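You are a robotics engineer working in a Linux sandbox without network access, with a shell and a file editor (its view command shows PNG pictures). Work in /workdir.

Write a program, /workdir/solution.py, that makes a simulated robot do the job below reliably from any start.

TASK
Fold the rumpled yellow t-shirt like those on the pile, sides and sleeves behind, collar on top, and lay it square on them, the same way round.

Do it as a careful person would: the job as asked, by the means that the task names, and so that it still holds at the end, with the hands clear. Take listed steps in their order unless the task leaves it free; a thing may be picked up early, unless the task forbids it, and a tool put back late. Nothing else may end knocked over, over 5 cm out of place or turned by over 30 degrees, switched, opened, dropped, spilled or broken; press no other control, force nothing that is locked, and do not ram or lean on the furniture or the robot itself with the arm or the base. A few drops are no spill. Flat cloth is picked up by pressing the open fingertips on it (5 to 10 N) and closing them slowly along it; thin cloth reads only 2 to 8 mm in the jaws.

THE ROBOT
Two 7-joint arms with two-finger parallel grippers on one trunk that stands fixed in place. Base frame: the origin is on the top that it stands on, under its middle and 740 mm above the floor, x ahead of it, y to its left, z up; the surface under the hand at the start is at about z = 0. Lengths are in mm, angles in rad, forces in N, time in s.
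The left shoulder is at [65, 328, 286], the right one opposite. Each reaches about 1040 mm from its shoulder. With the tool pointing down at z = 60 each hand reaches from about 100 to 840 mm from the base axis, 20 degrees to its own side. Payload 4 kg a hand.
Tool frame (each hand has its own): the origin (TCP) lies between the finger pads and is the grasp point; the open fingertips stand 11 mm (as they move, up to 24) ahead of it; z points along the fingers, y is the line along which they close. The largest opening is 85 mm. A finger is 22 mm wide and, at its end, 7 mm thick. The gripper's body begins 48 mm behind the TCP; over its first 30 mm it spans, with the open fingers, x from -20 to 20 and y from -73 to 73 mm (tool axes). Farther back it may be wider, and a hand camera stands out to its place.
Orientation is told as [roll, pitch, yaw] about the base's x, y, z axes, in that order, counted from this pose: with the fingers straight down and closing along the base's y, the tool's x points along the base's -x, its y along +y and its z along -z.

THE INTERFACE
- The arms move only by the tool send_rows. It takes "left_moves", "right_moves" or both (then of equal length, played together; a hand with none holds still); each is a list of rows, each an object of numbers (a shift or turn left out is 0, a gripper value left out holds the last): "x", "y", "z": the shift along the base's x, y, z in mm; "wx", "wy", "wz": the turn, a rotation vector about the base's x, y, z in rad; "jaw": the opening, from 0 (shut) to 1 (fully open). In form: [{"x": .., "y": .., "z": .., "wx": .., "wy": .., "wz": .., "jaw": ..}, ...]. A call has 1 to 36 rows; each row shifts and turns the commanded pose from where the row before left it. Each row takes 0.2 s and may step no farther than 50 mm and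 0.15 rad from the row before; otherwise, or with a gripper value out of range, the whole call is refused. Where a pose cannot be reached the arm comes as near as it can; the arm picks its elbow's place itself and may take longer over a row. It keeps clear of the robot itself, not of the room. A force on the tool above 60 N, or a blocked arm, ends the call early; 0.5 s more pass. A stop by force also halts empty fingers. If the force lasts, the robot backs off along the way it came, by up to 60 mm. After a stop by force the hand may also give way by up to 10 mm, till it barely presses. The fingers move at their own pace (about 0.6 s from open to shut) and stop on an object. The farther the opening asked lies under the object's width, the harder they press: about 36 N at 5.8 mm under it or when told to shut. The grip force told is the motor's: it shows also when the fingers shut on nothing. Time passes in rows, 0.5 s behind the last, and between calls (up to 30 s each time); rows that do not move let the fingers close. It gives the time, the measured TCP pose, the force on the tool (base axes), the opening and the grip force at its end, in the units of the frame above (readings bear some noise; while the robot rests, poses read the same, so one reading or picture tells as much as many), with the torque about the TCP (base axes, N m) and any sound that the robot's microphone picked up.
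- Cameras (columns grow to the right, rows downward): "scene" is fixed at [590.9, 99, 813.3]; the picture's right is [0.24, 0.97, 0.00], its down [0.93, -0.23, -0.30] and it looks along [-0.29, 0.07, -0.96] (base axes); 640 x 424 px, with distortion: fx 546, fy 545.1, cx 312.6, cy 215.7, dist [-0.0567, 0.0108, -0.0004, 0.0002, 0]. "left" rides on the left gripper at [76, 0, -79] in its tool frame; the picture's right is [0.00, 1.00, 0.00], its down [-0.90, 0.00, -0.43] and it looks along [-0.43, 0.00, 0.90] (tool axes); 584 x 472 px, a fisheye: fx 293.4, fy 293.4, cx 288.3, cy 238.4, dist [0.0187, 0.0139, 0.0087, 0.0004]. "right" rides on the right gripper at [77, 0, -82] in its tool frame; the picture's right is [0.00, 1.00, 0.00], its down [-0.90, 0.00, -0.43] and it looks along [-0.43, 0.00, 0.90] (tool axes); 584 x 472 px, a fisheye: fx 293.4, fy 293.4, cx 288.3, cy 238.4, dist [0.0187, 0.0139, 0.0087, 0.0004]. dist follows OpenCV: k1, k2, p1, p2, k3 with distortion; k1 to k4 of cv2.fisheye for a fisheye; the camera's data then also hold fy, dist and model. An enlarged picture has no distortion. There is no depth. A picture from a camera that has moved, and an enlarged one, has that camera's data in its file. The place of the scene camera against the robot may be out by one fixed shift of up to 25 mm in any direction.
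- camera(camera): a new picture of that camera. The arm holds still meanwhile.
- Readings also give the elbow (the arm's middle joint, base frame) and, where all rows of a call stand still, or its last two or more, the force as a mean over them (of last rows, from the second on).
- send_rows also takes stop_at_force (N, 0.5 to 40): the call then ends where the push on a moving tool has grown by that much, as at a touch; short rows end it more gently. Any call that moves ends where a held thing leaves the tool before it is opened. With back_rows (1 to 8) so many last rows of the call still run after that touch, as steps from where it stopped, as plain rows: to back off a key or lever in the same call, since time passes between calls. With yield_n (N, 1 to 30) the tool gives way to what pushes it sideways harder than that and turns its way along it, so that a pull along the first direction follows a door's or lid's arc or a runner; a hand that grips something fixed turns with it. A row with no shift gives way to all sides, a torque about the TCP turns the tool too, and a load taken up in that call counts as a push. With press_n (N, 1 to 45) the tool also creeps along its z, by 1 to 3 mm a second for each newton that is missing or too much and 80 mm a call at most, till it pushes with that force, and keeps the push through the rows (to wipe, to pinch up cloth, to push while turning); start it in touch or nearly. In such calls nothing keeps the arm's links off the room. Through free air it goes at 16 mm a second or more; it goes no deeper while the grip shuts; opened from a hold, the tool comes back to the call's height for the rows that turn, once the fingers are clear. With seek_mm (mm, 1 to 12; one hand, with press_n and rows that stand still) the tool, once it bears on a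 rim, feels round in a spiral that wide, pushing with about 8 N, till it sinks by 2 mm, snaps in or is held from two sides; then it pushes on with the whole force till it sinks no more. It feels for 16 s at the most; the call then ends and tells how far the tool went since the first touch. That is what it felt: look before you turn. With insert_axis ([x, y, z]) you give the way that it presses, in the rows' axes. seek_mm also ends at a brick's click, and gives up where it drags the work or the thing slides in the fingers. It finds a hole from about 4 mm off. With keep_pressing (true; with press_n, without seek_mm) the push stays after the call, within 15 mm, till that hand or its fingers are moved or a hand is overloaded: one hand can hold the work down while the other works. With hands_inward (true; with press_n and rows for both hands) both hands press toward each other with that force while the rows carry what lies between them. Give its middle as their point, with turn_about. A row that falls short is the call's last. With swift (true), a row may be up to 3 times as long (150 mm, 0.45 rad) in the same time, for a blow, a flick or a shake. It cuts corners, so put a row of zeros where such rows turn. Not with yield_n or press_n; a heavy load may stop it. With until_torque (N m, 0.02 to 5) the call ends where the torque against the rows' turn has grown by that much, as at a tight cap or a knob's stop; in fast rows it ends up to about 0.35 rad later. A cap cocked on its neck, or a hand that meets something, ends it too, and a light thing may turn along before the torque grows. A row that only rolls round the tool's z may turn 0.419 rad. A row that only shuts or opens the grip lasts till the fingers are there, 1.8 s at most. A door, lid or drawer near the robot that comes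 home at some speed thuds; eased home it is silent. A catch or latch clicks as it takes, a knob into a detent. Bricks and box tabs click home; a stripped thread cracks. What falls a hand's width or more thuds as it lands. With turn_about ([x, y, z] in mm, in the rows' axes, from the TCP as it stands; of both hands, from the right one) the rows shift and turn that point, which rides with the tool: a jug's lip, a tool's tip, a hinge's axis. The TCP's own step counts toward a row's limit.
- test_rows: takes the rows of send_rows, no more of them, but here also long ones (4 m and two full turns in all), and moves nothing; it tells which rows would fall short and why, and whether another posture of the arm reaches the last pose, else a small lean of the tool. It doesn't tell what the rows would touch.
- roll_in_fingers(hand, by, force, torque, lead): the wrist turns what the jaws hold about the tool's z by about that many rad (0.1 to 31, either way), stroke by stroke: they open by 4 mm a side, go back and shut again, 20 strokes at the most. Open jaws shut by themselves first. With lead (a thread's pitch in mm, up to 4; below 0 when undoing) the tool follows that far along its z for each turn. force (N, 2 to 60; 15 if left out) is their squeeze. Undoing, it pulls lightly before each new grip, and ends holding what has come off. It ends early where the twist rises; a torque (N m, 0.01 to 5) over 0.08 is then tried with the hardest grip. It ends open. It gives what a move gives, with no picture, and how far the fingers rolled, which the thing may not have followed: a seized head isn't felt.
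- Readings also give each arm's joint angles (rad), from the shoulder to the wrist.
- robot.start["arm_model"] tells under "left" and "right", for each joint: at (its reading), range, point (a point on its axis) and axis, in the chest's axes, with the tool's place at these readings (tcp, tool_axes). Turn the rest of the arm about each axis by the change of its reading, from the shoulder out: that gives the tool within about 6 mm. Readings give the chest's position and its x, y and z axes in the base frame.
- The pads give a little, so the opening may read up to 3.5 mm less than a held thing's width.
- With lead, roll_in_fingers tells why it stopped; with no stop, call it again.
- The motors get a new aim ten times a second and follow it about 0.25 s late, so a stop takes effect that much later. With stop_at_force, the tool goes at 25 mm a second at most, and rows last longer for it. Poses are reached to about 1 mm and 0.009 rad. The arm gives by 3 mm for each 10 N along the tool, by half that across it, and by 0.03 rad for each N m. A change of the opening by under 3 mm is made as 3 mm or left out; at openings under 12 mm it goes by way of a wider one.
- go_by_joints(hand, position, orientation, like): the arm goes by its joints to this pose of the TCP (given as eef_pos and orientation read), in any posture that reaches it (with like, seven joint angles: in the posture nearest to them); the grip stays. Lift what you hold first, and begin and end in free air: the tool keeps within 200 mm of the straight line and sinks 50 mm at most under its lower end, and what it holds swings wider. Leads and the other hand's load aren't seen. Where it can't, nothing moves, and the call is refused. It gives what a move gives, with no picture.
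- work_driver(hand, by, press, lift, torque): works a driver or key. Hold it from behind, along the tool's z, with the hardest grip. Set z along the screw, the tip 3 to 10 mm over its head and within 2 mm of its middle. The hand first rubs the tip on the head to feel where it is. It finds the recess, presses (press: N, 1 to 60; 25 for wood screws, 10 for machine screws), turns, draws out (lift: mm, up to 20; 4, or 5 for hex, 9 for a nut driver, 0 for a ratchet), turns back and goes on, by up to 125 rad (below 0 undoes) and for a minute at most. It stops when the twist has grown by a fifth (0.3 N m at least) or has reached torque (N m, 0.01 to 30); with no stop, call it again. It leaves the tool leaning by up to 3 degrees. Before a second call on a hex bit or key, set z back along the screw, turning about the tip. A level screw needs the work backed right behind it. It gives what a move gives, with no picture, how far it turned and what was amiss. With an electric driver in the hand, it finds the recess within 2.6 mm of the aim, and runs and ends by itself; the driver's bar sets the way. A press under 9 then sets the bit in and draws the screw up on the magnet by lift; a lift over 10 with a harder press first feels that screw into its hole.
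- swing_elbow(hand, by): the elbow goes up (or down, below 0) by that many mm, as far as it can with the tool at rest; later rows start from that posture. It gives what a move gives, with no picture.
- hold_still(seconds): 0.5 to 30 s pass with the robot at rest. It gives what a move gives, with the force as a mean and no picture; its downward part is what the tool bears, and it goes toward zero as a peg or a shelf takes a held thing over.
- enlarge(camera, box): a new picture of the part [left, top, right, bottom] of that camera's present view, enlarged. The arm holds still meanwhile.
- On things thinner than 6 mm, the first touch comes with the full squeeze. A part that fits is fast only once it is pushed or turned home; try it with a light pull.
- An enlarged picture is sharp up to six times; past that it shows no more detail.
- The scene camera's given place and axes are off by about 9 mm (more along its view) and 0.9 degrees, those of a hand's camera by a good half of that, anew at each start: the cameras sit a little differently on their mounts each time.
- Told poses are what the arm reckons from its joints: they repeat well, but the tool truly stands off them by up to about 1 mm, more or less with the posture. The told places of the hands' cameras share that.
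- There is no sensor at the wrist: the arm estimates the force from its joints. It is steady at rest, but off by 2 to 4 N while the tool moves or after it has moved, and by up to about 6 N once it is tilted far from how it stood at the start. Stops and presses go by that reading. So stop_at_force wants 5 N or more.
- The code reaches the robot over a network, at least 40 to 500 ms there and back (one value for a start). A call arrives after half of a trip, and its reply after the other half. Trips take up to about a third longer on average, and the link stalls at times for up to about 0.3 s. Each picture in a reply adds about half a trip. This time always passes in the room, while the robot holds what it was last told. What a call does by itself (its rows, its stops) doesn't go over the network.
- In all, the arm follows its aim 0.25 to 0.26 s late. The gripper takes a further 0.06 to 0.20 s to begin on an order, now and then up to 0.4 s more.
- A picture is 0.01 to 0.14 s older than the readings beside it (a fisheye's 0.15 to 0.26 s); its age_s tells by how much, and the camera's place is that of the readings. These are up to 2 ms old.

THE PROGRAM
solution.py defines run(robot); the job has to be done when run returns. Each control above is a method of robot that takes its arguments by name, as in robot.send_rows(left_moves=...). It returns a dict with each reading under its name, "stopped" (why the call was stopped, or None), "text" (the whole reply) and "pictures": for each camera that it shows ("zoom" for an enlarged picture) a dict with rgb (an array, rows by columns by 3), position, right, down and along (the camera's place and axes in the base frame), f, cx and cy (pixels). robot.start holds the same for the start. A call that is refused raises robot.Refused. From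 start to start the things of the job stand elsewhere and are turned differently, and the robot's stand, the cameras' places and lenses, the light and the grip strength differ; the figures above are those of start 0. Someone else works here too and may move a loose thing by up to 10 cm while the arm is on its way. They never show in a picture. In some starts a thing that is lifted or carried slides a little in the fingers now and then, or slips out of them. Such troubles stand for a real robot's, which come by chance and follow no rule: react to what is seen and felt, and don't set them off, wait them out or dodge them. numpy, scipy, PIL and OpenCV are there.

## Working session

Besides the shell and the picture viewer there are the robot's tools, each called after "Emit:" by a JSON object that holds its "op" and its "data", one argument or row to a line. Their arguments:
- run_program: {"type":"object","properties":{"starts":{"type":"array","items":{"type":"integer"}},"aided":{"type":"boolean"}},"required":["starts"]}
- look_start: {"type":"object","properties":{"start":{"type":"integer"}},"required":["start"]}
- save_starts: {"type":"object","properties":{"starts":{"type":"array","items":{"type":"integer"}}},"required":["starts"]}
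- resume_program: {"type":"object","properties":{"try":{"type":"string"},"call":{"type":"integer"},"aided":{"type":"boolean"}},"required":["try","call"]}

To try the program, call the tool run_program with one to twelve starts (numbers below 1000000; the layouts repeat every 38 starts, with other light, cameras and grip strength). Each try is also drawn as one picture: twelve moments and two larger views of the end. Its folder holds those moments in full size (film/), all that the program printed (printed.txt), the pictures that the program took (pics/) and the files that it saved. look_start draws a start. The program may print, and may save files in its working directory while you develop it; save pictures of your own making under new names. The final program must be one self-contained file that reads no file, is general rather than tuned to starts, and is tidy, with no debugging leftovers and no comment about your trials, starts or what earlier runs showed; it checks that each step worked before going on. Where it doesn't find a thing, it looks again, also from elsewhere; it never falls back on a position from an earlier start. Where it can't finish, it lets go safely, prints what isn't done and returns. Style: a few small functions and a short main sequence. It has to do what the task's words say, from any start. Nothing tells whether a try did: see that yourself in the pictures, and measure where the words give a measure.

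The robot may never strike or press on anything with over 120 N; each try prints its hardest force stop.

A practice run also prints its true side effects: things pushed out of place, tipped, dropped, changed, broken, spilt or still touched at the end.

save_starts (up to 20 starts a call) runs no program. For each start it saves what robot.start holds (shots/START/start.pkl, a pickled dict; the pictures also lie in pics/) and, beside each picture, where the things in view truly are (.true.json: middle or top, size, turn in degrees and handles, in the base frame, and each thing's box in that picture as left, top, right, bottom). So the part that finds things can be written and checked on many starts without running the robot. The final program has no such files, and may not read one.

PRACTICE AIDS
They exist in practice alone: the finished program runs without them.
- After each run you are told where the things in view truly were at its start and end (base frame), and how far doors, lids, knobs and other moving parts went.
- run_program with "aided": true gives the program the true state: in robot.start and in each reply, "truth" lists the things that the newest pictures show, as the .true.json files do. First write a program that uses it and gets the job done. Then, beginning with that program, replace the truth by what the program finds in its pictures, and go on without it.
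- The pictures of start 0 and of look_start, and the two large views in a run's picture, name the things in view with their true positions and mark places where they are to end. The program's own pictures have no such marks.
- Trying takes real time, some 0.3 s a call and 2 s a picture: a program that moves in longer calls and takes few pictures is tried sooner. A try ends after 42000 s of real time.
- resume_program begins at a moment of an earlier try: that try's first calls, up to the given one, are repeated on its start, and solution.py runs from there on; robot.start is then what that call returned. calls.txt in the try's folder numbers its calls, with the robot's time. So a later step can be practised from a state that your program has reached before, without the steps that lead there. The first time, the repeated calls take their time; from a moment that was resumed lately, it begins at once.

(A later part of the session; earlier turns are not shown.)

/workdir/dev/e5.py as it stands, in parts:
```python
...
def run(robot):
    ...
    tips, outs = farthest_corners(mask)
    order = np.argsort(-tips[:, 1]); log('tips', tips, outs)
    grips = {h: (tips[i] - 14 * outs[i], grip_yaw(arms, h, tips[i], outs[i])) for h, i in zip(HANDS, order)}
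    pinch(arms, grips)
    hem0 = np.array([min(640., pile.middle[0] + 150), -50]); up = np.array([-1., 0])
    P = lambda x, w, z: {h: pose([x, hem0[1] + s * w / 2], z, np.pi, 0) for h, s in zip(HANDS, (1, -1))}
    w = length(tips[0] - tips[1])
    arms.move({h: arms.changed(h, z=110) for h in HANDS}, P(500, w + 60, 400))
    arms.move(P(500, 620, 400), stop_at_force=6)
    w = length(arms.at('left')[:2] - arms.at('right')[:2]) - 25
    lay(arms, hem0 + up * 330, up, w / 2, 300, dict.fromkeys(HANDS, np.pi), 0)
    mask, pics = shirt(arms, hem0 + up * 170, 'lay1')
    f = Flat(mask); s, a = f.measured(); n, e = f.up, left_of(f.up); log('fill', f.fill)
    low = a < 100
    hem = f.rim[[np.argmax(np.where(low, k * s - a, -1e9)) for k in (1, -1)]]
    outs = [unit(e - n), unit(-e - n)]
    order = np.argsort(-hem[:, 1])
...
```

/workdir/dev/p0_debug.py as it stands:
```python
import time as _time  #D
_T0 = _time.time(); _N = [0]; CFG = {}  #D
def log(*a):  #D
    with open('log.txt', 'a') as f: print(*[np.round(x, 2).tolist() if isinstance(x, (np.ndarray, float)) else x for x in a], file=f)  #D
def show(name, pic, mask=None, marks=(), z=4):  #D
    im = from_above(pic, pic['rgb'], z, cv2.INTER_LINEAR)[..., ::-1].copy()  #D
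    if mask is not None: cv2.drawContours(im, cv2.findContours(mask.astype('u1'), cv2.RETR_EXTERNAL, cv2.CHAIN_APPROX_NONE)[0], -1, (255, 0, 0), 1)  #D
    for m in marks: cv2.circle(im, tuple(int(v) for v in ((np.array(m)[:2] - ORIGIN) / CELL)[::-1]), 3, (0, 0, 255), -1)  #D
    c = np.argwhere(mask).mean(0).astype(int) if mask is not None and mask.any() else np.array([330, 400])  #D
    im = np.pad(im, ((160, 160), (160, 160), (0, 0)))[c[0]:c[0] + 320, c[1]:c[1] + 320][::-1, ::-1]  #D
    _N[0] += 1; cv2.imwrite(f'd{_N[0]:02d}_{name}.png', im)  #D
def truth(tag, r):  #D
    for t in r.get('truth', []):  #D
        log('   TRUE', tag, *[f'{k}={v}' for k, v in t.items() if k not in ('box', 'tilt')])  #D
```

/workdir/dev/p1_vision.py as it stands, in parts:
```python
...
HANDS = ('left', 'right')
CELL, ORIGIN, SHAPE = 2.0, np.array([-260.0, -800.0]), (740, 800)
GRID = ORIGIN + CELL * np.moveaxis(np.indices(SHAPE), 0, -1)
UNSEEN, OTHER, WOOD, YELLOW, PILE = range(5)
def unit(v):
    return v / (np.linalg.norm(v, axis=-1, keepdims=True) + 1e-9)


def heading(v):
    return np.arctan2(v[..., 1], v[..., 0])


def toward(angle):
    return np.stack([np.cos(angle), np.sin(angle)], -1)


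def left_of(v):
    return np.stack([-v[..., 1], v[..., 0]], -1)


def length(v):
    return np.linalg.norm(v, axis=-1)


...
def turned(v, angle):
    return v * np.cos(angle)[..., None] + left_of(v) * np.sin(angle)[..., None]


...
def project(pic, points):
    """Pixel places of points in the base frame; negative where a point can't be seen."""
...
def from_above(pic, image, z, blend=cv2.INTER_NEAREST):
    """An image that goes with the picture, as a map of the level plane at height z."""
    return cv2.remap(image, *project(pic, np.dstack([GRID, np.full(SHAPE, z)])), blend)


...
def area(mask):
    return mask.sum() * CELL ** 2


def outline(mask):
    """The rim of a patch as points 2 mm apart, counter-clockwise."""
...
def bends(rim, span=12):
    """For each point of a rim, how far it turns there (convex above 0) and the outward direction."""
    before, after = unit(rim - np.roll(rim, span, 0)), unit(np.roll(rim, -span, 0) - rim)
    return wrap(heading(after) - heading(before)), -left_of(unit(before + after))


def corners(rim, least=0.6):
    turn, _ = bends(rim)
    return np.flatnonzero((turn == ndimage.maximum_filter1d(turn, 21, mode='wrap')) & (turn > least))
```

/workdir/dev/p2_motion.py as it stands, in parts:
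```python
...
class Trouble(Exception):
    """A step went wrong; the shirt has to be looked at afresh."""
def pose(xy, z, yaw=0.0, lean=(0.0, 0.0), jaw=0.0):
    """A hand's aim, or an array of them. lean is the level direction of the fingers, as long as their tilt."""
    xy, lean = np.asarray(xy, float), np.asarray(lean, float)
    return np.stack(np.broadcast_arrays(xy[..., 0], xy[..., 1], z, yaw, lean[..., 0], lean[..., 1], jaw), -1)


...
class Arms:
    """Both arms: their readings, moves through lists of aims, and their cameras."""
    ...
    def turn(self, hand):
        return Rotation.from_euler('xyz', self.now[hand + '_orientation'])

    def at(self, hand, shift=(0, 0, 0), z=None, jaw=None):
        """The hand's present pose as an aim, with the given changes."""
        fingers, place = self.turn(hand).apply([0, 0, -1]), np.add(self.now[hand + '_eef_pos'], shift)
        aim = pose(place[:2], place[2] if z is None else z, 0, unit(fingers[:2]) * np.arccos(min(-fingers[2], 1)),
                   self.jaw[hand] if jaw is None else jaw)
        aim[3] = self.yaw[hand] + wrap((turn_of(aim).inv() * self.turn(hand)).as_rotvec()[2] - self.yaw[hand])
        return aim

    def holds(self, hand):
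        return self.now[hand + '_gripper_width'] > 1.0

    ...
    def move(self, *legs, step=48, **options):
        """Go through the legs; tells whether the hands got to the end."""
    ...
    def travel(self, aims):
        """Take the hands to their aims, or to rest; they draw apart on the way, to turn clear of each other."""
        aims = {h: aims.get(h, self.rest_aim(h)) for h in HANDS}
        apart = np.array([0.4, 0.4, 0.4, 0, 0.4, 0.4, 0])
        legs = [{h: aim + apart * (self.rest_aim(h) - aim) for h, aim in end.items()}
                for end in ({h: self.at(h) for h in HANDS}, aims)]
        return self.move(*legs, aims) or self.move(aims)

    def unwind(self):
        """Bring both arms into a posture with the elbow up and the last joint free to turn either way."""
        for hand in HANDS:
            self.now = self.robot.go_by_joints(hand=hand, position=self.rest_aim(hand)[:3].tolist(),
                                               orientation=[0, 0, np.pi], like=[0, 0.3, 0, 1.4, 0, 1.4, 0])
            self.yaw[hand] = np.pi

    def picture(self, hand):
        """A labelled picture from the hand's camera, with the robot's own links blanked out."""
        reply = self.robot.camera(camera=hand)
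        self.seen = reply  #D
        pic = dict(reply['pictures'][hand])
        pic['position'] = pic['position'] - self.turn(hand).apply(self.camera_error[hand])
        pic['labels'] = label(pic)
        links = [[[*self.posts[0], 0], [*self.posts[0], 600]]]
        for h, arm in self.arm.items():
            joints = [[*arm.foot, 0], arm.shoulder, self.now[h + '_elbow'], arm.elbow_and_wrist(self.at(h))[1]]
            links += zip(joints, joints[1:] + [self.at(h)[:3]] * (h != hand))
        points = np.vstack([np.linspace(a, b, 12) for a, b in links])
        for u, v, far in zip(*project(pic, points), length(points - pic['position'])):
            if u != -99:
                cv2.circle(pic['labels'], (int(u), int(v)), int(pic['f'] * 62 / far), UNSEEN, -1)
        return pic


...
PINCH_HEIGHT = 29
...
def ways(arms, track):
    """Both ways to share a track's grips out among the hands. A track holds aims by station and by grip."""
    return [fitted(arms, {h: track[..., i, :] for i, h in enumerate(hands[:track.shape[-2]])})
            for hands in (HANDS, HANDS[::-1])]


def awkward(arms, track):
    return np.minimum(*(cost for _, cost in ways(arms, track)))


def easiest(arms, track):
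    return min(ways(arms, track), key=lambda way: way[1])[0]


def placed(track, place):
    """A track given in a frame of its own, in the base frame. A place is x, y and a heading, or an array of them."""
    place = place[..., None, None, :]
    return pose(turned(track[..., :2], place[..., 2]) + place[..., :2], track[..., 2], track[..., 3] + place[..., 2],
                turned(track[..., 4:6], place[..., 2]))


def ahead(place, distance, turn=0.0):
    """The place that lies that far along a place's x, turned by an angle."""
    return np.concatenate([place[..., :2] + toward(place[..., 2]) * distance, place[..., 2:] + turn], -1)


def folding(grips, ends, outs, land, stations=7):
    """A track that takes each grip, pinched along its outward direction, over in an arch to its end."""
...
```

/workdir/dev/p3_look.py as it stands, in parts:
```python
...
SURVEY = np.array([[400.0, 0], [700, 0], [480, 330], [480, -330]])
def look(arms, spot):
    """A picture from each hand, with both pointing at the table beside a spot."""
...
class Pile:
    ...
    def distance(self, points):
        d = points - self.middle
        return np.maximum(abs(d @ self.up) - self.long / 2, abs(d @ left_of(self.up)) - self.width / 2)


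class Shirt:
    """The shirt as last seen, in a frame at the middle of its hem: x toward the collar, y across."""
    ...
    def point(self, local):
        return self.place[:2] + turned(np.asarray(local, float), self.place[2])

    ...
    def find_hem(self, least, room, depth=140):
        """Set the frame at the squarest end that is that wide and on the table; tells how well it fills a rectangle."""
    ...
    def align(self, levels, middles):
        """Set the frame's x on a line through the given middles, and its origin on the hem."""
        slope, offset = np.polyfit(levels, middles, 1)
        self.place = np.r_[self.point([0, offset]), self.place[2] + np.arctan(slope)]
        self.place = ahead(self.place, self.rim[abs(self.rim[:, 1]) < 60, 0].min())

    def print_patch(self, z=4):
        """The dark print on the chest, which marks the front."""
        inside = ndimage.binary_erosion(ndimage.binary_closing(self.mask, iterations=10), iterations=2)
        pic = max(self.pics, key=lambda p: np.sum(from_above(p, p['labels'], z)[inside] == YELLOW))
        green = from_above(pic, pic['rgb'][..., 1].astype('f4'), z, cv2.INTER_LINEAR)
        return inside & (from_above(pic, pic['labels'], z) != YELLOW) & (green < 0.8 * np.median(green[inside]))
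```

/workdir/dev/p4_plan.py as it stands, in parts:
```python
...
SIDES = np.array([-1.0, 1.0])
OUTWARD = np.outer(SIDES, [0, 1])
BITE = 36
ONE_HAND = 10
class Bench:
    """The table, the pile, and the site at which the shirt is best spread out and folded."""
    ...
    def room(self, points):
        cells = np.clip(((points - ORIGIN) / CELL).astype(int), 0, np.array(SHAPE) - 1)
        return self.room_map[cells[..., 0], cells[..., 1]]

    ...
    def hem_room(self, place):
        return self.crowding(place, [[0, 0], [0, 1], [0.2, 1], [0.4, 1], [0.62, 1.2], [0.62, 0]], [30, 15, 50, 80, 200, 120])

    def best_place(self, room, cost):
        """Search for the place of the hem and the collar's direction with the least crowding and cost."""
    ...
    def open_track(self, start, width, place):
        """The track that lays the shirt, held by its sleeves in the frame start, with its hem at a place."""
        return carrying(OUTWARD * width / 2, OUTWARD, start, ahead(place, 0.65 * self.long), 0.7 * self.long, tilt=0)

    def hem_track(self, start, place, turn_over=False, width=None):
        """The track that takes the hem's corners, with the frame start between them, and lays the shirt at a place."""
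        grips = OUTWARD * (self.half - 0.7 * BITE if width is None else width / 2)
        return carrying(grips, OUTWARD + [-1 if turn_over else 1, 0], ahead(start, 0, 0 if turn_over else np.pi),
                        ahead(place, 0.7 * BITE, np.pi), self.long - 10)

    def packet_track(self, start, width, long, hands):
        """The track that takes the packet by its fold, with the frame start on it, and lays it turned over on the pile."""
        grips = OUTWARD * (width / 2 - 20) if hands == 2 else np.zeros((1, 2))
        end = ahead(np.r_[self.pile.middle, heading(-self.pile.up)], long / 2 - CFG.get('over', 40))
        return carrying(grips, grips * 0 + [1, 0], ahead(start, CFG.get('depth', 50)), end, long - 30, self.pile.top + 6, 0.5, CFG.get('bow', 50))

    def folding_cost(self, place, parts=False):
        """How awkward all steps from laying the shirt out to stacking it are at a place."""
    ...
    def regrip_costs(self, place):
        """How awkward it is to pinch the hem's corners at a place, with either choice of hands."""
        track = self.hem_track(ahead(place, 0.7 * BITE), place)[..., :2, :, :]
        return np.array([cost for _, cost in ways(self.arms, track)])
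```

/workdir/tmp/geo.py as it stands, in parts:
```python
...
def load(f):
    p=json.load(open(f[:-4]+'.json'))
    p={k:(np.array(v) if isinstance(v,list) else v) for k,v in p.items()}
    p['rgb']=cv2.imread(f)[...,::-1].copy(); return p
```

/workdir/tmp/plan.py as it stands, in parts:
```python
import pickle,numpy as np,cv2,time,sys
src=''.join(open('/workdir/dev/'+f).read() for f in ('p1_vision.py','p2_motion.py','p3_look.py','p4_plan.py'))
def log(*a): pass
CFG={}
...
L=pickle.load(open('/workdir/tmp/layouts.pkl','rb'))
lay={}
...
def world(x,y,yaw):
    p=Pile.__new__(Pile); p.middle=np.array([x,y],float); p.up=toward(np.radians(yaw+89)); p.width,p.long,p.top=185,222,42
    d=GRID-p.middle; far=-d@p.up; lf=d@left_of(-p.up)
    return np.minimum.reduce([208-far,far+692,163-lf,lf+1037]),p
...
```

View /workdir/tmp/v.png

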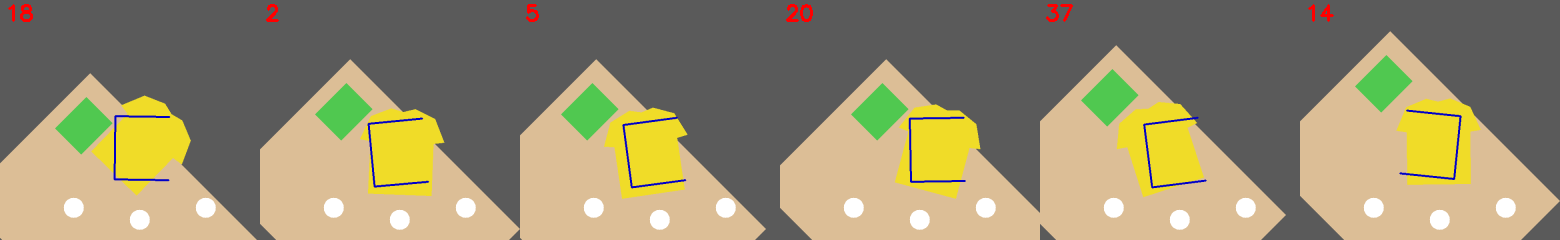

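```bash
cd /workdir/dev; cat > p5_steps.py <<'E'


# ---------------------------------------------------------------- handling cloth

def pinch(arms, paths, outs, jaw=0.55):
    """Press the open fingers on the cloth's edge and close them. The inner finger stays put, so nothing is dragged."""
    def opened(share, lift=0):
        slide = 42 * jaw * (share if CFG.get('anchor', 1) or jaw < 0.7 else 1)
        return {h: path[0] + [*out * slide, lift, 0, 0, 0, jaw * share] for (h, path), out in zip(paths.items(), outs)}
    if not (arms.travel(opened(1, 100)) and arms.move(opened(1))):
        raise Trouble('the hands did not get to the cloth')
    arms.move(*map(opened, (1, 0.75, 0.5, 0.25, 0)), press_n=7)
    if not all(map(arms.holds, paths)):
        raise Trouble('a pinch missed the cloth')


def follow(arms, paths, first=1, step=48):
    """Take the held cloth along the paths, leaving out a station that an arm can't get to."""
    stations = [dict(zip(paths, aims)) for aims in zip(*paths.values())][first:]
    while stations and not arms.move(*stations, step=step) and not arms.now['stopped']:
        gaps = [sum(length(aim[:3] - arms.at(h)[:3]) for h, aim in station.items()) for station in stations]
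        stations = stations[np.argmin(gaps) + 1:]
    if arms.now['stopped'] or not all(map(arms.holds, paths)):
        raise Trouble(arms.now['stopped'] or 'the cloth slipped from the fingers')


def let_go(arms, hands, jaw=0.35):
    """Open the fingers a little and draw them out the way they point, then up."""
    back = {h: 40 * arms.turn(h).apply([0, 0, 1]) for h in hands}
    arms.move(*({h: arms.at(h, share * back[h] + [0, 0, lift], jaw=jaw) for h in hands}
                for share, lift in ((0, 0), (1, 0), (1, 90))))


def shift_cloth(arms, track, outs, jaw=0.55, step=48):
    """Pinch at the start of a track, follow it and let go."""
    paths = easiest(arms, track)
    log('track', __import__('inspect').stack()[1].function, float(awkward(arms, track)), *[f'{h}: {np.round(p[0], 2).tolist()} -> {np.round(p[-1], 2).tolist()}' for h, p in paths.items()])  #D
    pinch(arms, paths, outs, jaw)
    follow(arms, paths, step=step)
    let_go(arms, paths, jaw - 0.2)


def frame_between(grips):
    """The frame midway between two grips, with the second on its left."""
    return np.r_[grips.mean(0), heading(grips[1] - grips[0]) - np.pi / 2]


# ---------------------------------------------------------------- spreading the shirt out

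def far_corners(bench, shirt):
    """Grips at the two corners of the outline that lie farthest apart, and their outward directions."""
    found = corners(shirt.outline)
    found = found[bench.room(shirt.outline[found]) > 10]
    if len(found) < 2:
        raise Trouble('the shirt shows no corners')
    gaps = length(shirt.outline[found, None] - shirt.outline[None, found])
    pair = found[list(np.unravel_index(np.argmax(gaps), gaps.shape))]
    outs = bends(shirt.outline)[1][pair]
    return shirt.outline[pair] - BITE * outs, outs


def open_out(bench, shirt):
    """Lift the shirt by two corners, draw it taut and lay it down, so that the hem lies free."""
    arms = bench.arms
    grips, outs = far_corners(bench, shirt)
    wide = grips.mean(0) + unit(grips - grips.mean(0)) * max(length(grips[1] - grips[0]) / 2, 130)
    paths = easiest(arms, pose([grips, wide], [[PINCH_HEIGHT], [130]], heading(outs) + np.pi / 2))
    log('tips', grips, outs, *paths)  #D
    pinch(arms, paths, outs)
    follow(arms, paths)

    def abreast(width):
        return {h: pose([450, side * width / 2], 400, np.pi) for h, side in zip(HANDS, (1, -1))}
    arms.move(abreast(length(wide[1] - wide[0]) + 20))
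    arms.move(abreast(600), stop_at_force=6)
    width = length(arms.at('left')[:2] - arms.at('right')[:2]) - 25
    choices = []
    for way, start in enumerate(np.array([[450, 0, np.pi], [450, 0, 0]])):
        def cost(place):
            return ways(arms, bench.open_track(start, width, place))[way][1] + bench.regrip_costs(place).sum(0)
        place = bench.best_place(bench.hem_room, cost)
        choices.append((bench.hem_room(place) + cost(place), ways(arms, bench.open_track(start, width, place))[way][0], place))
    _, paths, place = min(choices, key=lambda choice: choice[0])
    arms.move(abreast(width))
    follow(arms, paths, first=2)
    let_go(arms, HANDS)
    shirt.see(ahead(place, 0.35 * bench.long)[:2])


def lay_out(bench, shirt):
    """Lay the shirt by its hem: face down at the site, or else where the hands can change places. Tells which."""
    arms, rim = bench.arms, shirt.rim
    tips = rim[[np.argmax(np.where(rim[:, 0] < 100, side * rim[:, 1] - rim[:, 0], -np.inf)) for side in SIDES]]
    outs = turned(unit(OUTWARD - [1, 0]), shirt.place[2])
    grips = shirt.point(tips) - BITE * outs
    start, width = frame_between(grips), length(grips[1] - grips[0]) + 4
    face_up = area(shirt.print_patch()) > 500
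    log('print', float(area(shirt.print_patch())), 'width', float(width))  #D
    place = bench.site
    direct = awkward(arms, bench.hem_track(start, place, face_up, width)) < awkward(arms, bench.hem_track(place, place)) + 10
    if not direct:
        def cost(place):
            return awkward(arms, bench.hem_track(start, place, False, width)) + bench.regrip_costs(place).sum(0)
        place = bench.best_place(bench.hem_room, cost)
    shift_cloth(arms, bench.hem_track(start, place, direct and face_up, width), outs)
    shirt.see(ahead(place, 0.45 * bench.long)[:2])
    return direct


def lies_flat(bench, shirt):
    """Whether the shirt lies face down with a square hem, and reaches its full length or the table's edge."""
    if shirt.find_hem(1.7 * bench.half, bench.room) < 0.94 or area(shirt.print_patch()) > 300:
        return False
    collar = shirt.ends(0)[1]
    return collar > 0.9 * bench.long or bench.room(shirt.point([collar, 0])) < 12


def spread(bench, shirt):
    """Get the shirt to lie flat and face down at the site."""
    for _ in range(CFG.get('tries', 4)):
        if shirt.find_hem(1.7 * bench.half, bench.room) < 0.9:
            open_out(bench, shirt)
        elif lay_out(bench, shirt) and lies_flat(bench, shirt):
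            return
    raise Trouble('the shirt does not come to lie flat')


# ---------------------------------------------------------------- folding and stacking

BODY = np.arange(40.0, 221, 20)


def fold(bench, shirt, grips, ends, outs, land):
    """Fold the cloth from grips over to ends, both in the shirt's frame."""
    outs = turned(outs, shirt.place[2])
    shift_cloth(bench.arms, folding(shirt.point(grips), shirt.point(ends), outs, land), outs)


def fold_side(bench, shirt, side, line):
    """Fold one side with its sleeve on to the back, about a line that far from the middle."""
    rim, out = shirt.rim * [1, side], np.array([0.0, side])
    usable = (rim[:, 0] > 0.45 * bench.long) & (bench.room(shirt.outline) > 20)
    sleeve = np.argmax(np.where(usable, rim[:, 1] + 0.3 * rim[:, 0], -np.inf))
    outs = np.array([out, unit(out + bends(shirt.rim)[1][sleeve])])
    grips = np.array([[30, shirt.edges(45)[int(side > 0)]], shirt.rim[sleeve]]) - outs * [[BITE - 5], [BITE]]
    ends = grips * [1, -1] + out * 2 * (line + CFG.get('slack', 4))
    log('side', side, grips, ends)  #D
    fold(bench, shirt, grips, ends, outs, 34)
    shirt.see()
    log('edges', [shirt.edges(v).round().tolist() for v in (15, 60, 120, 200, 270, 330, 380)], shirt.ends(0))  #D


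def fold_sides(bench, shirt):
    """Fold both sides in, so that the shirt is as wide as the pile."""
    line = bench.pile.width / 2
    edges = np.array([shirt.edges(level) for level in BODY])
    shirt.align(BODY, edges.mean(1))
    half = np.median(np.diff(edges)) / 2
    log('flat', shirt.place * [1, 1, 57.3], float(half), shirt.ends(0), shirt.rim[:, 0].max())  #D
    fold_side(bench, shirt, -1, line)
    shirt.align(BODY, [shirt.edges(level)[1] - half for level in BODY])
    folded = np.median([shirt.edges(level)[0] for level in BODY])
    fold_side(bench, shirt, 1, line + np.clip(folded + line, -15, 15) / 2)


def fold_half(bench, shirt):
    """Fold the hem up to the shoulders, so that the shirt is as long as the pile."""
    levels = np.linspace(40, shirt.ends(0)[1] - 50, 12)
    shirt.align(levels, [shirt.edges(level).mean() for level in levels])
    across = shirt.edges(35) - 20 * SIDES
    grips = np.array([[shirt.ends(y)[0] + BITE, y] for y in across])
    crease = shirt.rim[:, 0].max() - bench.pile.long
    ends = np.column_stack([[2 * crease - BITE - CFG.get('loss', 5)] * 2, across])
    log('half', shirt.place * [1, 1, 57.3], grips, ends)  #D
    fold(bench, shirt, grips, ends, np.array([[-1.0, 0]] * 2), 42)
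    shirt.see(shirt.point([crease + bench.pile.long / 2, 0]), 10)
    log('packet', shirt.rim.min(0), shirt.rim.max(0), [shirt.ends(v).round().tolist() for v in (-70, 0, 70)])  #D


def stack(bench, shirt):
    """Take the packet by its fold and lay it, turned over, on the pile."""
    arms = bench.arms
    bench.pile = Pile(find(arms, PILE, bench.pile.middle, bench.pile.top)[0])
    across = np.arange(-60, 61, 15)
    slope, crease = np.polyfit(across, [shirt.ends(y)[0] for y in across], 1)
    right, left = shirt.edges(crease + 40)
    start = np.r_[shirt.point([crease, (right + left) / 2]), shirt.place[2] - np.arctan(slope)]
    tracks = [bench.packet_track(start, left - right, shirt.rim[:, 0].max() - crease, hands) for hands in (2, 1)]
    log('carry', [float(awkward(arms, t)) for t in tracks], float(slope))  #D
    track = tracks[int(awkward(arms, tracks[0]) > awkward(arms, tracks[1]) + CFG.get('one', ONE_HAND))]
    shift_cloth(arms, track, [-toward(start[2])] * 2, 0.75, 30)
    shirt.see(bench.pile.middle, bench.pile.top + 12)
    shirt.place = np.r_[bench.pile.middle, heading(bench.pile.up)]
    log('end', shirt.rim.min(0), shirt.rim.max(0), 'fill', float(area(shirt.mask) / np.prod(np.ptp(shirt.rim, axis=0)))); truth('end', arms.seen)  #D
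    end_pictures(arms, bench.pile)  #D


def survey(arms):
    """Find the shirt, the pile and the table's edges."""
    shirt = Shirt(arms)
    for hand in HANDS:
        calibrate(arms, hand, shirt.middle)
    pics = [pic for spot in SURVEY for pic in look(arms, spot)]
    seen = patch(pics, PILE, 30)
    pile = Pile(find(arms, PILE, GRID[seen].mean(0) if seen.any() else SURVEY[0], 30)[0])
    bench = Bench(arms, table_room(pics, arms.posts), pile)
    log('costs', np.array(bench.folding_cost(bench.site, True))); show_bench(bench, pics)  #D
    return bench, shirt


def run(robot):
    configure(robot)  #D
    arms = Arms(robot)
    arms.unwind()
    try:
        bench, shirt = survey(arms)
        shirt.see()
        spread(bench, shirt)
        fold_sides(bench, shirt)
        fold_half(bench, shirt)
        stack(bench, shirt)
    except Trouble as why:
        print('Not done:', why)
        log('TROUBLE', why)  #D
        let_go(arms, HANDS)
E
cat >> p0_debug.py <<'E'
def show_bench(b, pics):  #D
    im = np.zeros((*SHAPE, 3), 'u1')  #D
    for p in pics[::-1]:  #D
        ok = from_above(p, p['labels'], 0) > 0; im[ok] = from_above(p, p['rgb'], 0, cv2.INTER_LINEAR)[ok][..., ::-1]  #D
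    im[abs(b.room_map) < 3] = (0, 0, 255); im[abs(b.pile.distance(GRID)) < 2] = (255, 0, 255)  #D
    h = np.array([[0, 158], [262, 158], [270, 205], [385, 160], [428, 60], [412, 0.]]); h = turned(np.vstack([h, (h * [1, -1])[::-1]]), b.site[2]) + b.site[:2]  #D
    cv2.polylines(im, [((h - ORIGIN) / CELL)[:, ::-1].astype('i4')], True, (255, 0, 0), 2)  #D
    _N[0] += 1; cv2.imwrite(f'd{_N[0]:02d}_bench.png', im[60:700, 80:720][::-1, ::-1])  #D
def end_pictures(arms, pile):  #D
    pic = arms.picture('left'); u, v = project(pic, np.r_[pile.middle, pile.top][None]); r = pic['f'] * 170 / length(pic['position'] - np.r_[pile.middle, 50])  #D
    box = [int(max(0, u[0] - r)), int(max(0, v[0] - r)), int(min(583, u[0] + r)), int(min(471, v[0] + r))]  #D
    cv2.imwrite('z_end.png', arms.robot.enlarge(camera='left', box=box)['pictures']['zoom']['rgb'][..., ::-1])  #D
VARIANTS = [{}]  #D
def configure(robot):  #D
    CFG.update(VARIANTS[variant(robot) % len(VARIANTS)]); log('cfg', CFG)  #D
E
cat > ../tmp/mock.py <<'E'
# ideal robot + scripted shirt outlines, to catch errors in the steps
import sys,pickle,numpy as np,cv2,os
sys.path.insert(0,'/workdir/tmp'); os.chdir('/workdir/tmp')
src=''.join(open('/workdir/dev/'+f).read() for f in ('p1_vision.py','p0_debug.py','p2_motion.py','p3_look.py','p4_plan.py','p5_steps.py'))
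exec(src)
def log(*a):
    if not str(a[0]).startswith('  '): print(*[np.round(x,2).tolist() if isinstance(x,(np.ndarray,float)) else x for x in a])
def show(*a,**k): pass
show_bench=end_pictures=show
def variant(r): return 0
import plan
class Robot:
    def __init__(s,n):
        s.start=pickle.load(open(f'/workdir/shots/{n}/start.pkl','rb')); s.r=dict(s.start); s.r['stopped']=None; s.r['text']=''; s.n=0
    def go_by_joints(s,hand,position,orientation,like): s.r=dict(s.r); s.r[hand+'_eef_pos']=position; s.r[hand+'_orientation']=orientation; return s.r
    def send_rows(s,**k):
        s.r=dict(s.r); s.r['stopped']=None
        for h in HANDS:
            rows=k.get(h+'_moves',[])
            if 'stop_at_force' in k: rows=rows[:len(rows)//2]; s.r['stopped']='force'
            for w in rows:
                assert np.linalg.norm([w['x'],w['y'],w['z']])<=50 and np.linalg.norm([w['wx'],w['wy'],w['wz']])<=.15 and 0<=w['jaw']<=1,w
                s.r[h+'_eef_pos']=(np.array(s.r[h+'_eef_pos'])+[w['x'],w['y'],w['z']]).tolist()
                s.r[h+'_orientation']=(Rotation.from_rotvec([w['wx'],w['wy'],w['wz']])*Rotation.from_euler('xyz',s.r[h+'_orientation'])).as_euler('xyz').tolist()
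                s.r[h+'_gripper_width']=max(3,85*w['jaw']); s.n+=1
        return s.r
    def camera(s,camera): return {'pictures':s.start['pictures']}
def poly(P): return cv2.fillPoly(np.zeros(SHAPE,'u1'),[((P-ORIGIN)/CELL)[:,::-1].astype('i4')],1)>0
H=np.array([[0,158],[262,158],[270,205],[330,195],[385,160],[428,60],[412,0.]]); FULL=np.vstack([H,(H*[1,-1])[::-1]])
n=int(sys.argv[1]); key=[k for k,v in plan.lay.items() if v==n][0]; room,pl=plan.world(*key); d=plan.L[n]
state={'P':None}
def find(arms,kind,spot,z):
    look(arms,np.array(spot,float)); return [None],poly(state['P'])&(room>0)
_Pile=Pile
def Pile(p):
    q=_Pile.__new__(_Pile); q.__dict__.update(pl.__dict__); return q
def calibrate(*a): pass
def patch(*a): return pl.distance(GRID)<0
def table_room(*a): return room
Shirt.print_patch=lambda s,z=4: np.zeros(SHAPE,bool)
t=d['tips']; e=left_of(unit(t[1]-t[0]))*70; state['P']=np.array([t[0],t.mean(0)+e,t[1],t.mean(0)-e])
_see=Shirt.see; last={}
_ot,_ht=Bench.open_track,Bench.hem_track
def see(s,spot=None,z=4):
    import inspect; fr=inspect.stack()[1]; f=fr.function; v=fr.frame.f_locals
    W=lambda P,p:turned(P,p[2])+p[:2]
    if f=='open_out': state['P']=W(np.minimum(FULL,[275,999]),v['place'])
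    if f=='lay_out': state['L']=FULL.copy(); state['pl']=v['place']
    if f=='fold_side': state['L'][:,1]=v['side']*np.minimum(v['side']*state['L'][:,1],92)
    if f=='fold_half': state['L'][:,0]=np.maximum(state['L'][:,0],206)
    if f=='stack': state['pl']=np.r_[pl.middle-pl.up*317,heading(pl.up)]
    if f in('lay_out','fold_side','fold_half','stack'): state['P']=W(state['L'],state['pl'])
    s.arms.seen={}; _see(s,spot,z)
Shirt.see=see
r=Robot(n); run(r); print('rows',r.n)
E
for n in 1 0 2; do python3 ../tmp/mock.py $n 2>&1 | cut -c1-330; done
```

```text
cfg {}
place [183.24, -4.29, -1.35] room 0.0 total 3.69
costs [1.85, 0.0, 0.0, 0.0, 1.84, 1.84, 0.0]
hem 0 [0.0, 0.0, 0.0] [0.0, 0.0] 557.99
tips [[530.1, -149.63], [460.01, 5.63]] [[0.41, -0.91], [-0.44, 0.9]] right left
place [323.78, 159.47, -83.1] room 0.0 total 1.4
place [367.05, 96.63, -83.3] room 0.0 total 1.25
hem 0.99 [366.95, 98.19, -84.01] [-157.92, 157.82] 279.96
print 0.0 width 265.7
track lay_out 0.42 left: [500.76, 85.17, 29.0, 2.47, 0.0, -0.0, 0.0] -> [211.57, 127.93, 32.0, 3.9, 0.19, 0.14, 0.0] right: [236.84, 54.44, 29.0, 4.04, 0.0, -0.0, 0.0] -> [205.3, -137.7, 32.0, 5.47, 0.18, -0.17, 0.0]
hem 1.0 [181.03, -5.7, -1.5] [-157.8, 158.46] 429.13
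flat [181.01, -6.03, -1.28] 158.13 [0.85, 415.0] 429.38
side -1 [[30.0, -127.91], [323.59, -158.98]] [[30.0, -65.09], [323.59, -34.02]]
track fold 0.0 left: [208.14, -134.58, 29.0, -0.02, -0.0, -0.0, 0.0] -> [209.55, -71.77, 34.0, -0.02, -0.01, -0.4, 0.0] right: [500.97, -172.2, 29.0, 3.3, -0.0, -0.0, 0.0] -> [503.76, -47.27, 34.0, 3.3, -0.01, -0.4, 0.0]
edges [[-92.0, 158.0], [-93.0, 157.0], [-91.0, 159.0], [-92.0, 159.0], [-92.0, 205.0], [-93.0, 196.0], [-92.0, 166.0]] [0.84, 414.94]
side 1 [[30.0, 127.94], [319.68, 160.55]] [[30.0, 65.34], [319.68, 32.73]]
track fold 0.0 left: [213.87, 121.14, 29.0, 3.12, 0.0, 0.0, 0.0] -> [212.55, 58.55, 34.0, 3.12, 0.01, 0.4, 0.0] right: [504.16, 147.67, 29.0, 2.95, 0.0, 0.0, 0.0] -> [501.48, 19.89, 34.0, 2.95, 0.01, 0.4, 0.0]
edges [[-92.0, 93.0], [-93.0, 91.0], [-91.0, 93.0], [-92.0, 92.0], [-92.0, 92.0], [-93.0, 91.0], [-92.0, 92.0]] [0.66, 415.03]
half [181.02, -5.71, -1.38] [[36.55, -71.55], [37.04, 72.67]] [[372.89, -71.55], [372.89, 72.67]]
track fold 0.01 right: [215.83, -78.12, 29.0, 1.55, -0.0, 0.0, 0.0] -> [552.08, -86.23, 42.0, 1.55, -0.4, 0.01, 0.0] left: [219.8, 66.04, 29.0, 4.69, -0.0, 0.0, 0.0] -> [555.56, 57.94, 42.0, 4.69, -0.4, 0.01, 0.0]
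packet [206.02, -92.94] [428.9, 93.23] [[207.0, 424.0], [207.0, 415.0], [207.0, 427.0]]
carry [1.8399597550737348, 0.002361111111102538] 0.0
track stack 1.84 right: [435.89, -84.33, 29.0, 1.55, 0.0, 0.0, 0.0] -> [611.1, 257.9, 80.0, 1.57, -0.04, 0.49, 0.0] left: [439.4, 59.82, 29.0, 4.69, 0.0, 0.0, 0.0] -> [611.1, 402.1, 80.0, 4.71, -0.48, 0.0, 0.0]
end [-110.0, -92.0] [111.23, 92.0] fill 0.96
rows 1120
cfg {}
place [183.12, 0.2, 0.39] room 0.0 total 13.22
costs [1.83, 0.0, 0.0, 0.0, 11.38, 29.53, 1.38]
hem 0 [0.0, 0.0, 0.0] [0.0, 0.0] 600.2
tips [[567.47, 83.46], [410.22, 154.32]] [[0.91, -0.42], [-0.91, 0.42]] right left
place [323.78, 159.47, -83.1] room 0.0 total 1.4
place [366.74, -96.99, 83.38] room 0.0 total 1.25
hem 0.99 [365.4, -100.03, 84.01] [-158.98, 156.96] 280.03
print 0.0 width 267.47
track lay_out 0.42 left: [234.23, -55.23, 29.0, 2.23, 0.0, 0.0, 0.0] -> [207.4, 134.11, 32.0, 0.79, 0.18, 0.16, 0.0] right: [499.69, -87.93, 29.0, 3.8, 0.0, 0.0, 0.0] -> [209.24, -133.36, 32.0, 2.36, 0.18, -0.15, 0.0]
hem 1.0 [182.0, 0.0, 0.0] [-158.0, 158.0] 427.75
flat [182.06, -0.49, 0.43] 157.52 [-0.0, 414.06] 428.08
side -1 [[30.0, -126.88], [318.21, -161.95]] [[30.0, -66.12], [318.21, -31.05]]
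track fold 0.0 left: [213.02, -127.14, 29.0, 0.01, 0.0, -0.0, 0.0] -> [212.56, -66.38, 34.0, 0.01, 0.0, -0.4, 0.0] right: [501.49, -160.03, 29.0, 3.31, 0.0, -0.0, 0.0] -> [500.5, -29.13, 34.0, 3.31, 0.0, -0.4, 0.0]
edges [[-92.0, 158.0], [-92.0, 158.0], [-92.0, 158.0], [-91.0, 157.0], [-92.0, 204.0], [-92.0, 194.0], [-92.0, 165.0]] [-0.11, 414.1]
side 1 [[30.0, 126.49], [320.58, 159.73]] [[30.0, 67.5], [320.58, 34.25]]
track fold 0.0 right: [212.0, 127.0, 29.0, 3.14, -0.0, 0.0, 0.0] -> [212.0, 68.01, 34.0, 3.14, -0.0, 0.4, 0.0] left: [502.58, 160.24, 29.0, 2.97, -0.0, 0.0, 0.0] -> [502.58, 34.76, 34.0, 2.97, -0.0, 0.4, 0.0]
edges [[-93.0, 91.0], [-93.0, 91.0], [-93.0, 91.0], [-91.0, 91.0], [-91.0, 93.0], [-91.0, 93.0], [-91.0, 93.0]] [0.0, 414.07]
half [181.55, -0.54, 0.44] [[35.85, -71.76], [36.94, 72.3]] [[371.3, -71.76], [371.3, 72.3]]
track fold 0.0 right: [217.95, -72.02, 29.0, 1.58, -0.0, -0.0, 0.0] -> [553.39, -69.47, 42.0, 1.58, -0.4, -0.0, 0.0] left: [217.95, 72.05, 29.0, 4.72, -0.0, -0.0, 0.0] -> [552.3, 74.58, 42.0, 4.72, -0.4, -0.0, 0.0]
packet [205.79, -93.2] [428.15, 92.45] [[206.0, 426.0], [206.0, 415.0], [207.0, 423.0]]
carry [28.79030799625417, 1.3747642301389627] 0.01
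track stack 1.37 left: [437.95, 0.69, 29.0, 1.57, -0.0, 0.0, 0.0] -> [340.12, 450.12, 80.0, 2.36, -0.35, -0.35, 0.0]
end [-108.89, -91.92] [112.61, 91.92] fill 0.96
rows 1057
cfg {}
place [126.18, -1.47, -0.8] room 5.86 total 14.41
costs [3.58, 0.0, 0.0, 1.28, 3.7, 3.7, 0.0]
hem 0 [0.0, 0.0, 0.0] [0.0, 0.0] 362.68
tips [[296.61, 5.71], [292.54, 178.25]] [[0.05, -1.0], [-0.0, 1.0]] right left
place [328.47, 142.98, -85.08] room 0.38 total 1.99
place [360.23, 101.22, -83.94] room 0.91 total 2.34
hem 0.99 [327.65, 144.18, -85.51] [-158.24, 158.62] 279.27
print 0.0 width 266.3
track lay_out 2.11 left: [461.59, 128.21, 29.0, 2.45, 0.0, -0.0, 0.0] -> [153.24, 131.31, 32.0, 3.91, 0.21, 0.19, 0.0] right: [196.41, 103.84, 29.0, 4.02, 0.0, -0.0, 0.0] -> [149.51, -134.96, 32.0, 5.48, 0.2, -0.21, 0.0]
hem 1.0 [123.41, -1.22, -1.5] [-158.29, 157.97] 428.76
flat [124.1, -1.62, -1.03] 158.13 [0.0, 415.76] 428.59
side -1 [[30.0, -126.67], [239.3, -122.12]] [[30.0, -66.33], [239.3, -70.88]]
track fold 0.0 left: [151.82, -128.8, 29.0, -0.02, -0.0, -0.0, 0.0] -> [152.9, -68.48, 34.0, -0.02, -0.01, -0.4, 0.0] right: [361.16, -128.02, 29.0, 6.25, -0.0, -0.0, 0.0] -> [362.08, -76.78, 34.0, 6.25, -0.01, -0.4, 0.0]
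edges [[-92.0, 158.0], [-91.0, 159.0], [-92.0, 158.0], [-93.0, 159.0], [-92.0, 204.0], [-93.0, 196.0], [-46.0, 166.0]] [1.78, 415.52]
side 1 [[30.0, 127.62], [323.77, 159.23]] [[30.0, 65.76], [323.77, 34.15]]
track fold 0.0 right: [156.68, 125.32, 29.0, 3.13, 0.0, 0.0, 0.0] -> [155.66, 63.46, 34.0, 3.13, 0.01, 0.4, 0.0] left: [450.93, 152.08, 29.0, 2.94, 0.0, 0.0, 0.0] -> [448.86, 27.01, 34.0, 2.94, 0.01, 0.4, 0.0]
edges [[-92.0, 92.0], [-91.0, 93.0], [-92.0, 92.0], [-93.0, 92.0], [-92.0, 92.0], [-93.0, 91.0], [-45.0, 92.0]] [-0.49, 415.35]
half [123.79, -4.68, 0.21] [[35.94, -69.46], [38.45, 74.57]] [[374.23, -69.46], [374.23, 74.57]]
track fold 1.28 right: [159.97, -74.01, 29.0, 1.97, -0.0, -0.0, 0.0] -> [498.27, -72.79, 42.0, 1.97, -0.4, -0.0, 0.0] left: [161.97, 70.02, 29.0, 4.32, -0.0, -0.0, 0.0] -> [497.75, 71.23, 42.0, 4.32, -0.4, -0.0, 0.0]
packet [205.9, -96.48] [429.59, 89.91] [[206.0, 364.0], [206.0, 417.0], [208.0, 421.0]]
carry [3.684121329409897, 0.0] 0.03
track stack 3.68 right: [379.26, -79.25, 29.0, 2.35, 0.0, 0.0, 0.0] -> [539.46, 178.69, 80.0, 1.59, -0.35, 0.35, 0.0] left: [382.46, 64.74, 29.0, 4.69, 0.0, 0.0, 0.0] -> [641.31, 280.54, 80.0, 3.93, -0.35, 0.35, 0.0]
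end [-110.31, -90.51] [111.19, 93.34] fill 0.96
rows 1170
```

```bash
cd /workdir/dev; python3 - <<'E'
s=open('p5_steps.py').read()
a=s.index("def lies_flat"); b=s.index("def spread")
s=s[:a]+'''def shoulders(bench, shirt):
    """How far from the hem the shoulders lie; it is reckoned where they hang over the table's edge."""
    if bench.room(shirt.point([[shirt.ends(y)[1], y] for y in (-55, 55)])).max() < 12:
        return bench.long
    return shirt.rim[:, 0].max()


def lies_flat(bench, shirt):
    """Whether the shirt lies face down at its full length, with a square hem."""
    return (shirt.find_hem(1.7 * bench.half, bench.room) > 0.94 and area(shirt.print_patch()) < 300
            and shoulders(bench, shirt) > 0.92 * bench.long)


'''+s[b:]
s=s.replace('''def fold(bench, shirt, grips, ends, outs, land):
    """Fold the cloth from grips over to ends, both in the shirt's frame."""
    outs = turned(outs, shirt.place[2])
    shift_cloth(bench.arms, folding(shirt.point(grips), shirt.point(ends), outs, land), outs)
''','''def fold(bench, shirt, grips, ends, outs, land, pull=0.0):
    """Fold the cloth from grips over to ends, both in the shirt's frame, after pulling the shirt back by the hem."""
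    track = folding(grips, ends, outs, land)
    pinch_there = placed(track[:1], shirt.place)
    shirt.place = ahead(shirt.place, -pull)
    track = np.concatenate([pinch_there, placed(track[int(pull == 0):], shirt.place)])
    shift_cloth(bench.arms, track, turned(outs, shirt.place[2]))
''')
s=s.replace("crease = shirt.rim[:, 0].max() - bench.pile.long","crease = shoulders(bench, shirt) - bench.pile.long\n    pull = np.clip(-15 - bench.room(shirt.point([crease + bench.pile.long, 0])), 0, 70)")
s=s.replace("np.array([[-1.0, 0]] * 2), 42)","np.array([[-1.0, 0]] * 2), 42, pull)").replace("grips, ends)  #D\n    fold(bench, shirt, grips, ends, np","grips, ends, float(pull))  #D\n    fold(bench, shirt, grips, ends, np")
s=s.replace("left - right, shirt.rim[:, 0].max() - crease, hands)","left - right, shoulders(bench, shirt) - crease, hands)")
open('p5_steps.py','w').write(s)
E
cat > mk.py <<'E'
import sys,pickle
# mk.py "{start: cfg, ...}"  -> solution.py with a debug lookup of settings by start
cfg=eval(sys.argv[1]) if len(sys.argv)>1 else {}
keys={}
for s,c in cfg.items():
    d=pickle.load(open(f'/workdir/shots/{s}/start.pkl','rb'))
    keys[round(float(d['pictures']['scene']['position'][0]*7+d['pictures']['scene']['position'][1]))]=c
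assert len(keys)==len(cfg)
src=''.join(open('/workdir/dev/'+f).read() for f in ('p1_vision.py','p0_debug.py','p2_motion.py','p3_look.py','p4_plan.py','p5_steps.py'))
src+=f"\n\ndef configure(robot):\n    p=robot.start['pictures']['scene']['position']\n    CFG.update({keys}.get(round(float(p[0]*7+p[1])),{{}})); log('cfg', CFG)\n"
open('/workdir/solution.py','w').write(src)
E
python3 ../tmp/mock.py 11 2>&1 | cut -c1-250 | tail -9
python3 mk.py "{1:{},7:dict(anchor=0,bow=30),9:dict(one=-99),17:dict(one=-99,anchor=0,depth=56),8:dict(fold_lean=0.7),32:dict(one=-99,fold_lean=0.0,bow=30),11:{},0:dict(depth=56),13:{},3:dict(one=-99,anchor=0),37:{},2:{}}"
```

```text
track fold 0.0 right: [179.36, 118.49, 29.0, 3.06, 0.0, 0.0, 0.0] -> [174.67, 57.57, 34.0, 3.06, 0.03, 0.4, 0.0] left: [468.71, 130.61, 29.0, 2.89, 0.0, 0.0, 0.0] -> [458.75, 1.29, 34.0, 2.89, 0.03, 0.4, 0.0]
edges [[-93.0, 93.0], [-92.0, 93.0], [-93.0, 93.0], [-93.0, 92.0], [-92.0, 93.0], [-91.0, 94.0], [0.0, 0.0]] [0.59, 357.85]
half [140.27, -6.01, -4.25] [[36.52, -72.06], [36.21, 72.88]] [[367.48, -72.06], [367.48, 72.88]] 51.0
track fold 1.28 right: [171.35, -80.58, 29.0, 1.9, -0.0, 0.0, 0.0] -> [450.54, -101.32, 42.0, 1.9, -0.4, 0.03, 0.0] left: [181.79, 63.99, 29.0, 4.24, -0.0, 0.0, 0.0] -> [461.28, 43.22, 42.0, 4.24, -0.4, 0.03, 0.0]
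packet [255.99, -93.58] [414.21, 93.29] [[258.0, 413.0], [257.0, 408.0], [256.0, 403.0]]
carry [14.213745709511773, 6.027279430493396] -0.01
track stack 14.21 right: [390.46, -97.61, 29.0, 1.9, 0.0, 0.0, 0.0] -> [334.75, 307.31, 80.0, 1.97, -0.43, 0.16, 0.0] left: [400.13, 47.44, 29.0, 4.65, 0.0, 0.0, 0.0] -> [334.75, 452.69, 80.0, 4.71, -0.5, -0.0, 0.0]
end [-110.0, -92.0] [111.23, 92.0] fill 0.96
rows 1126
```

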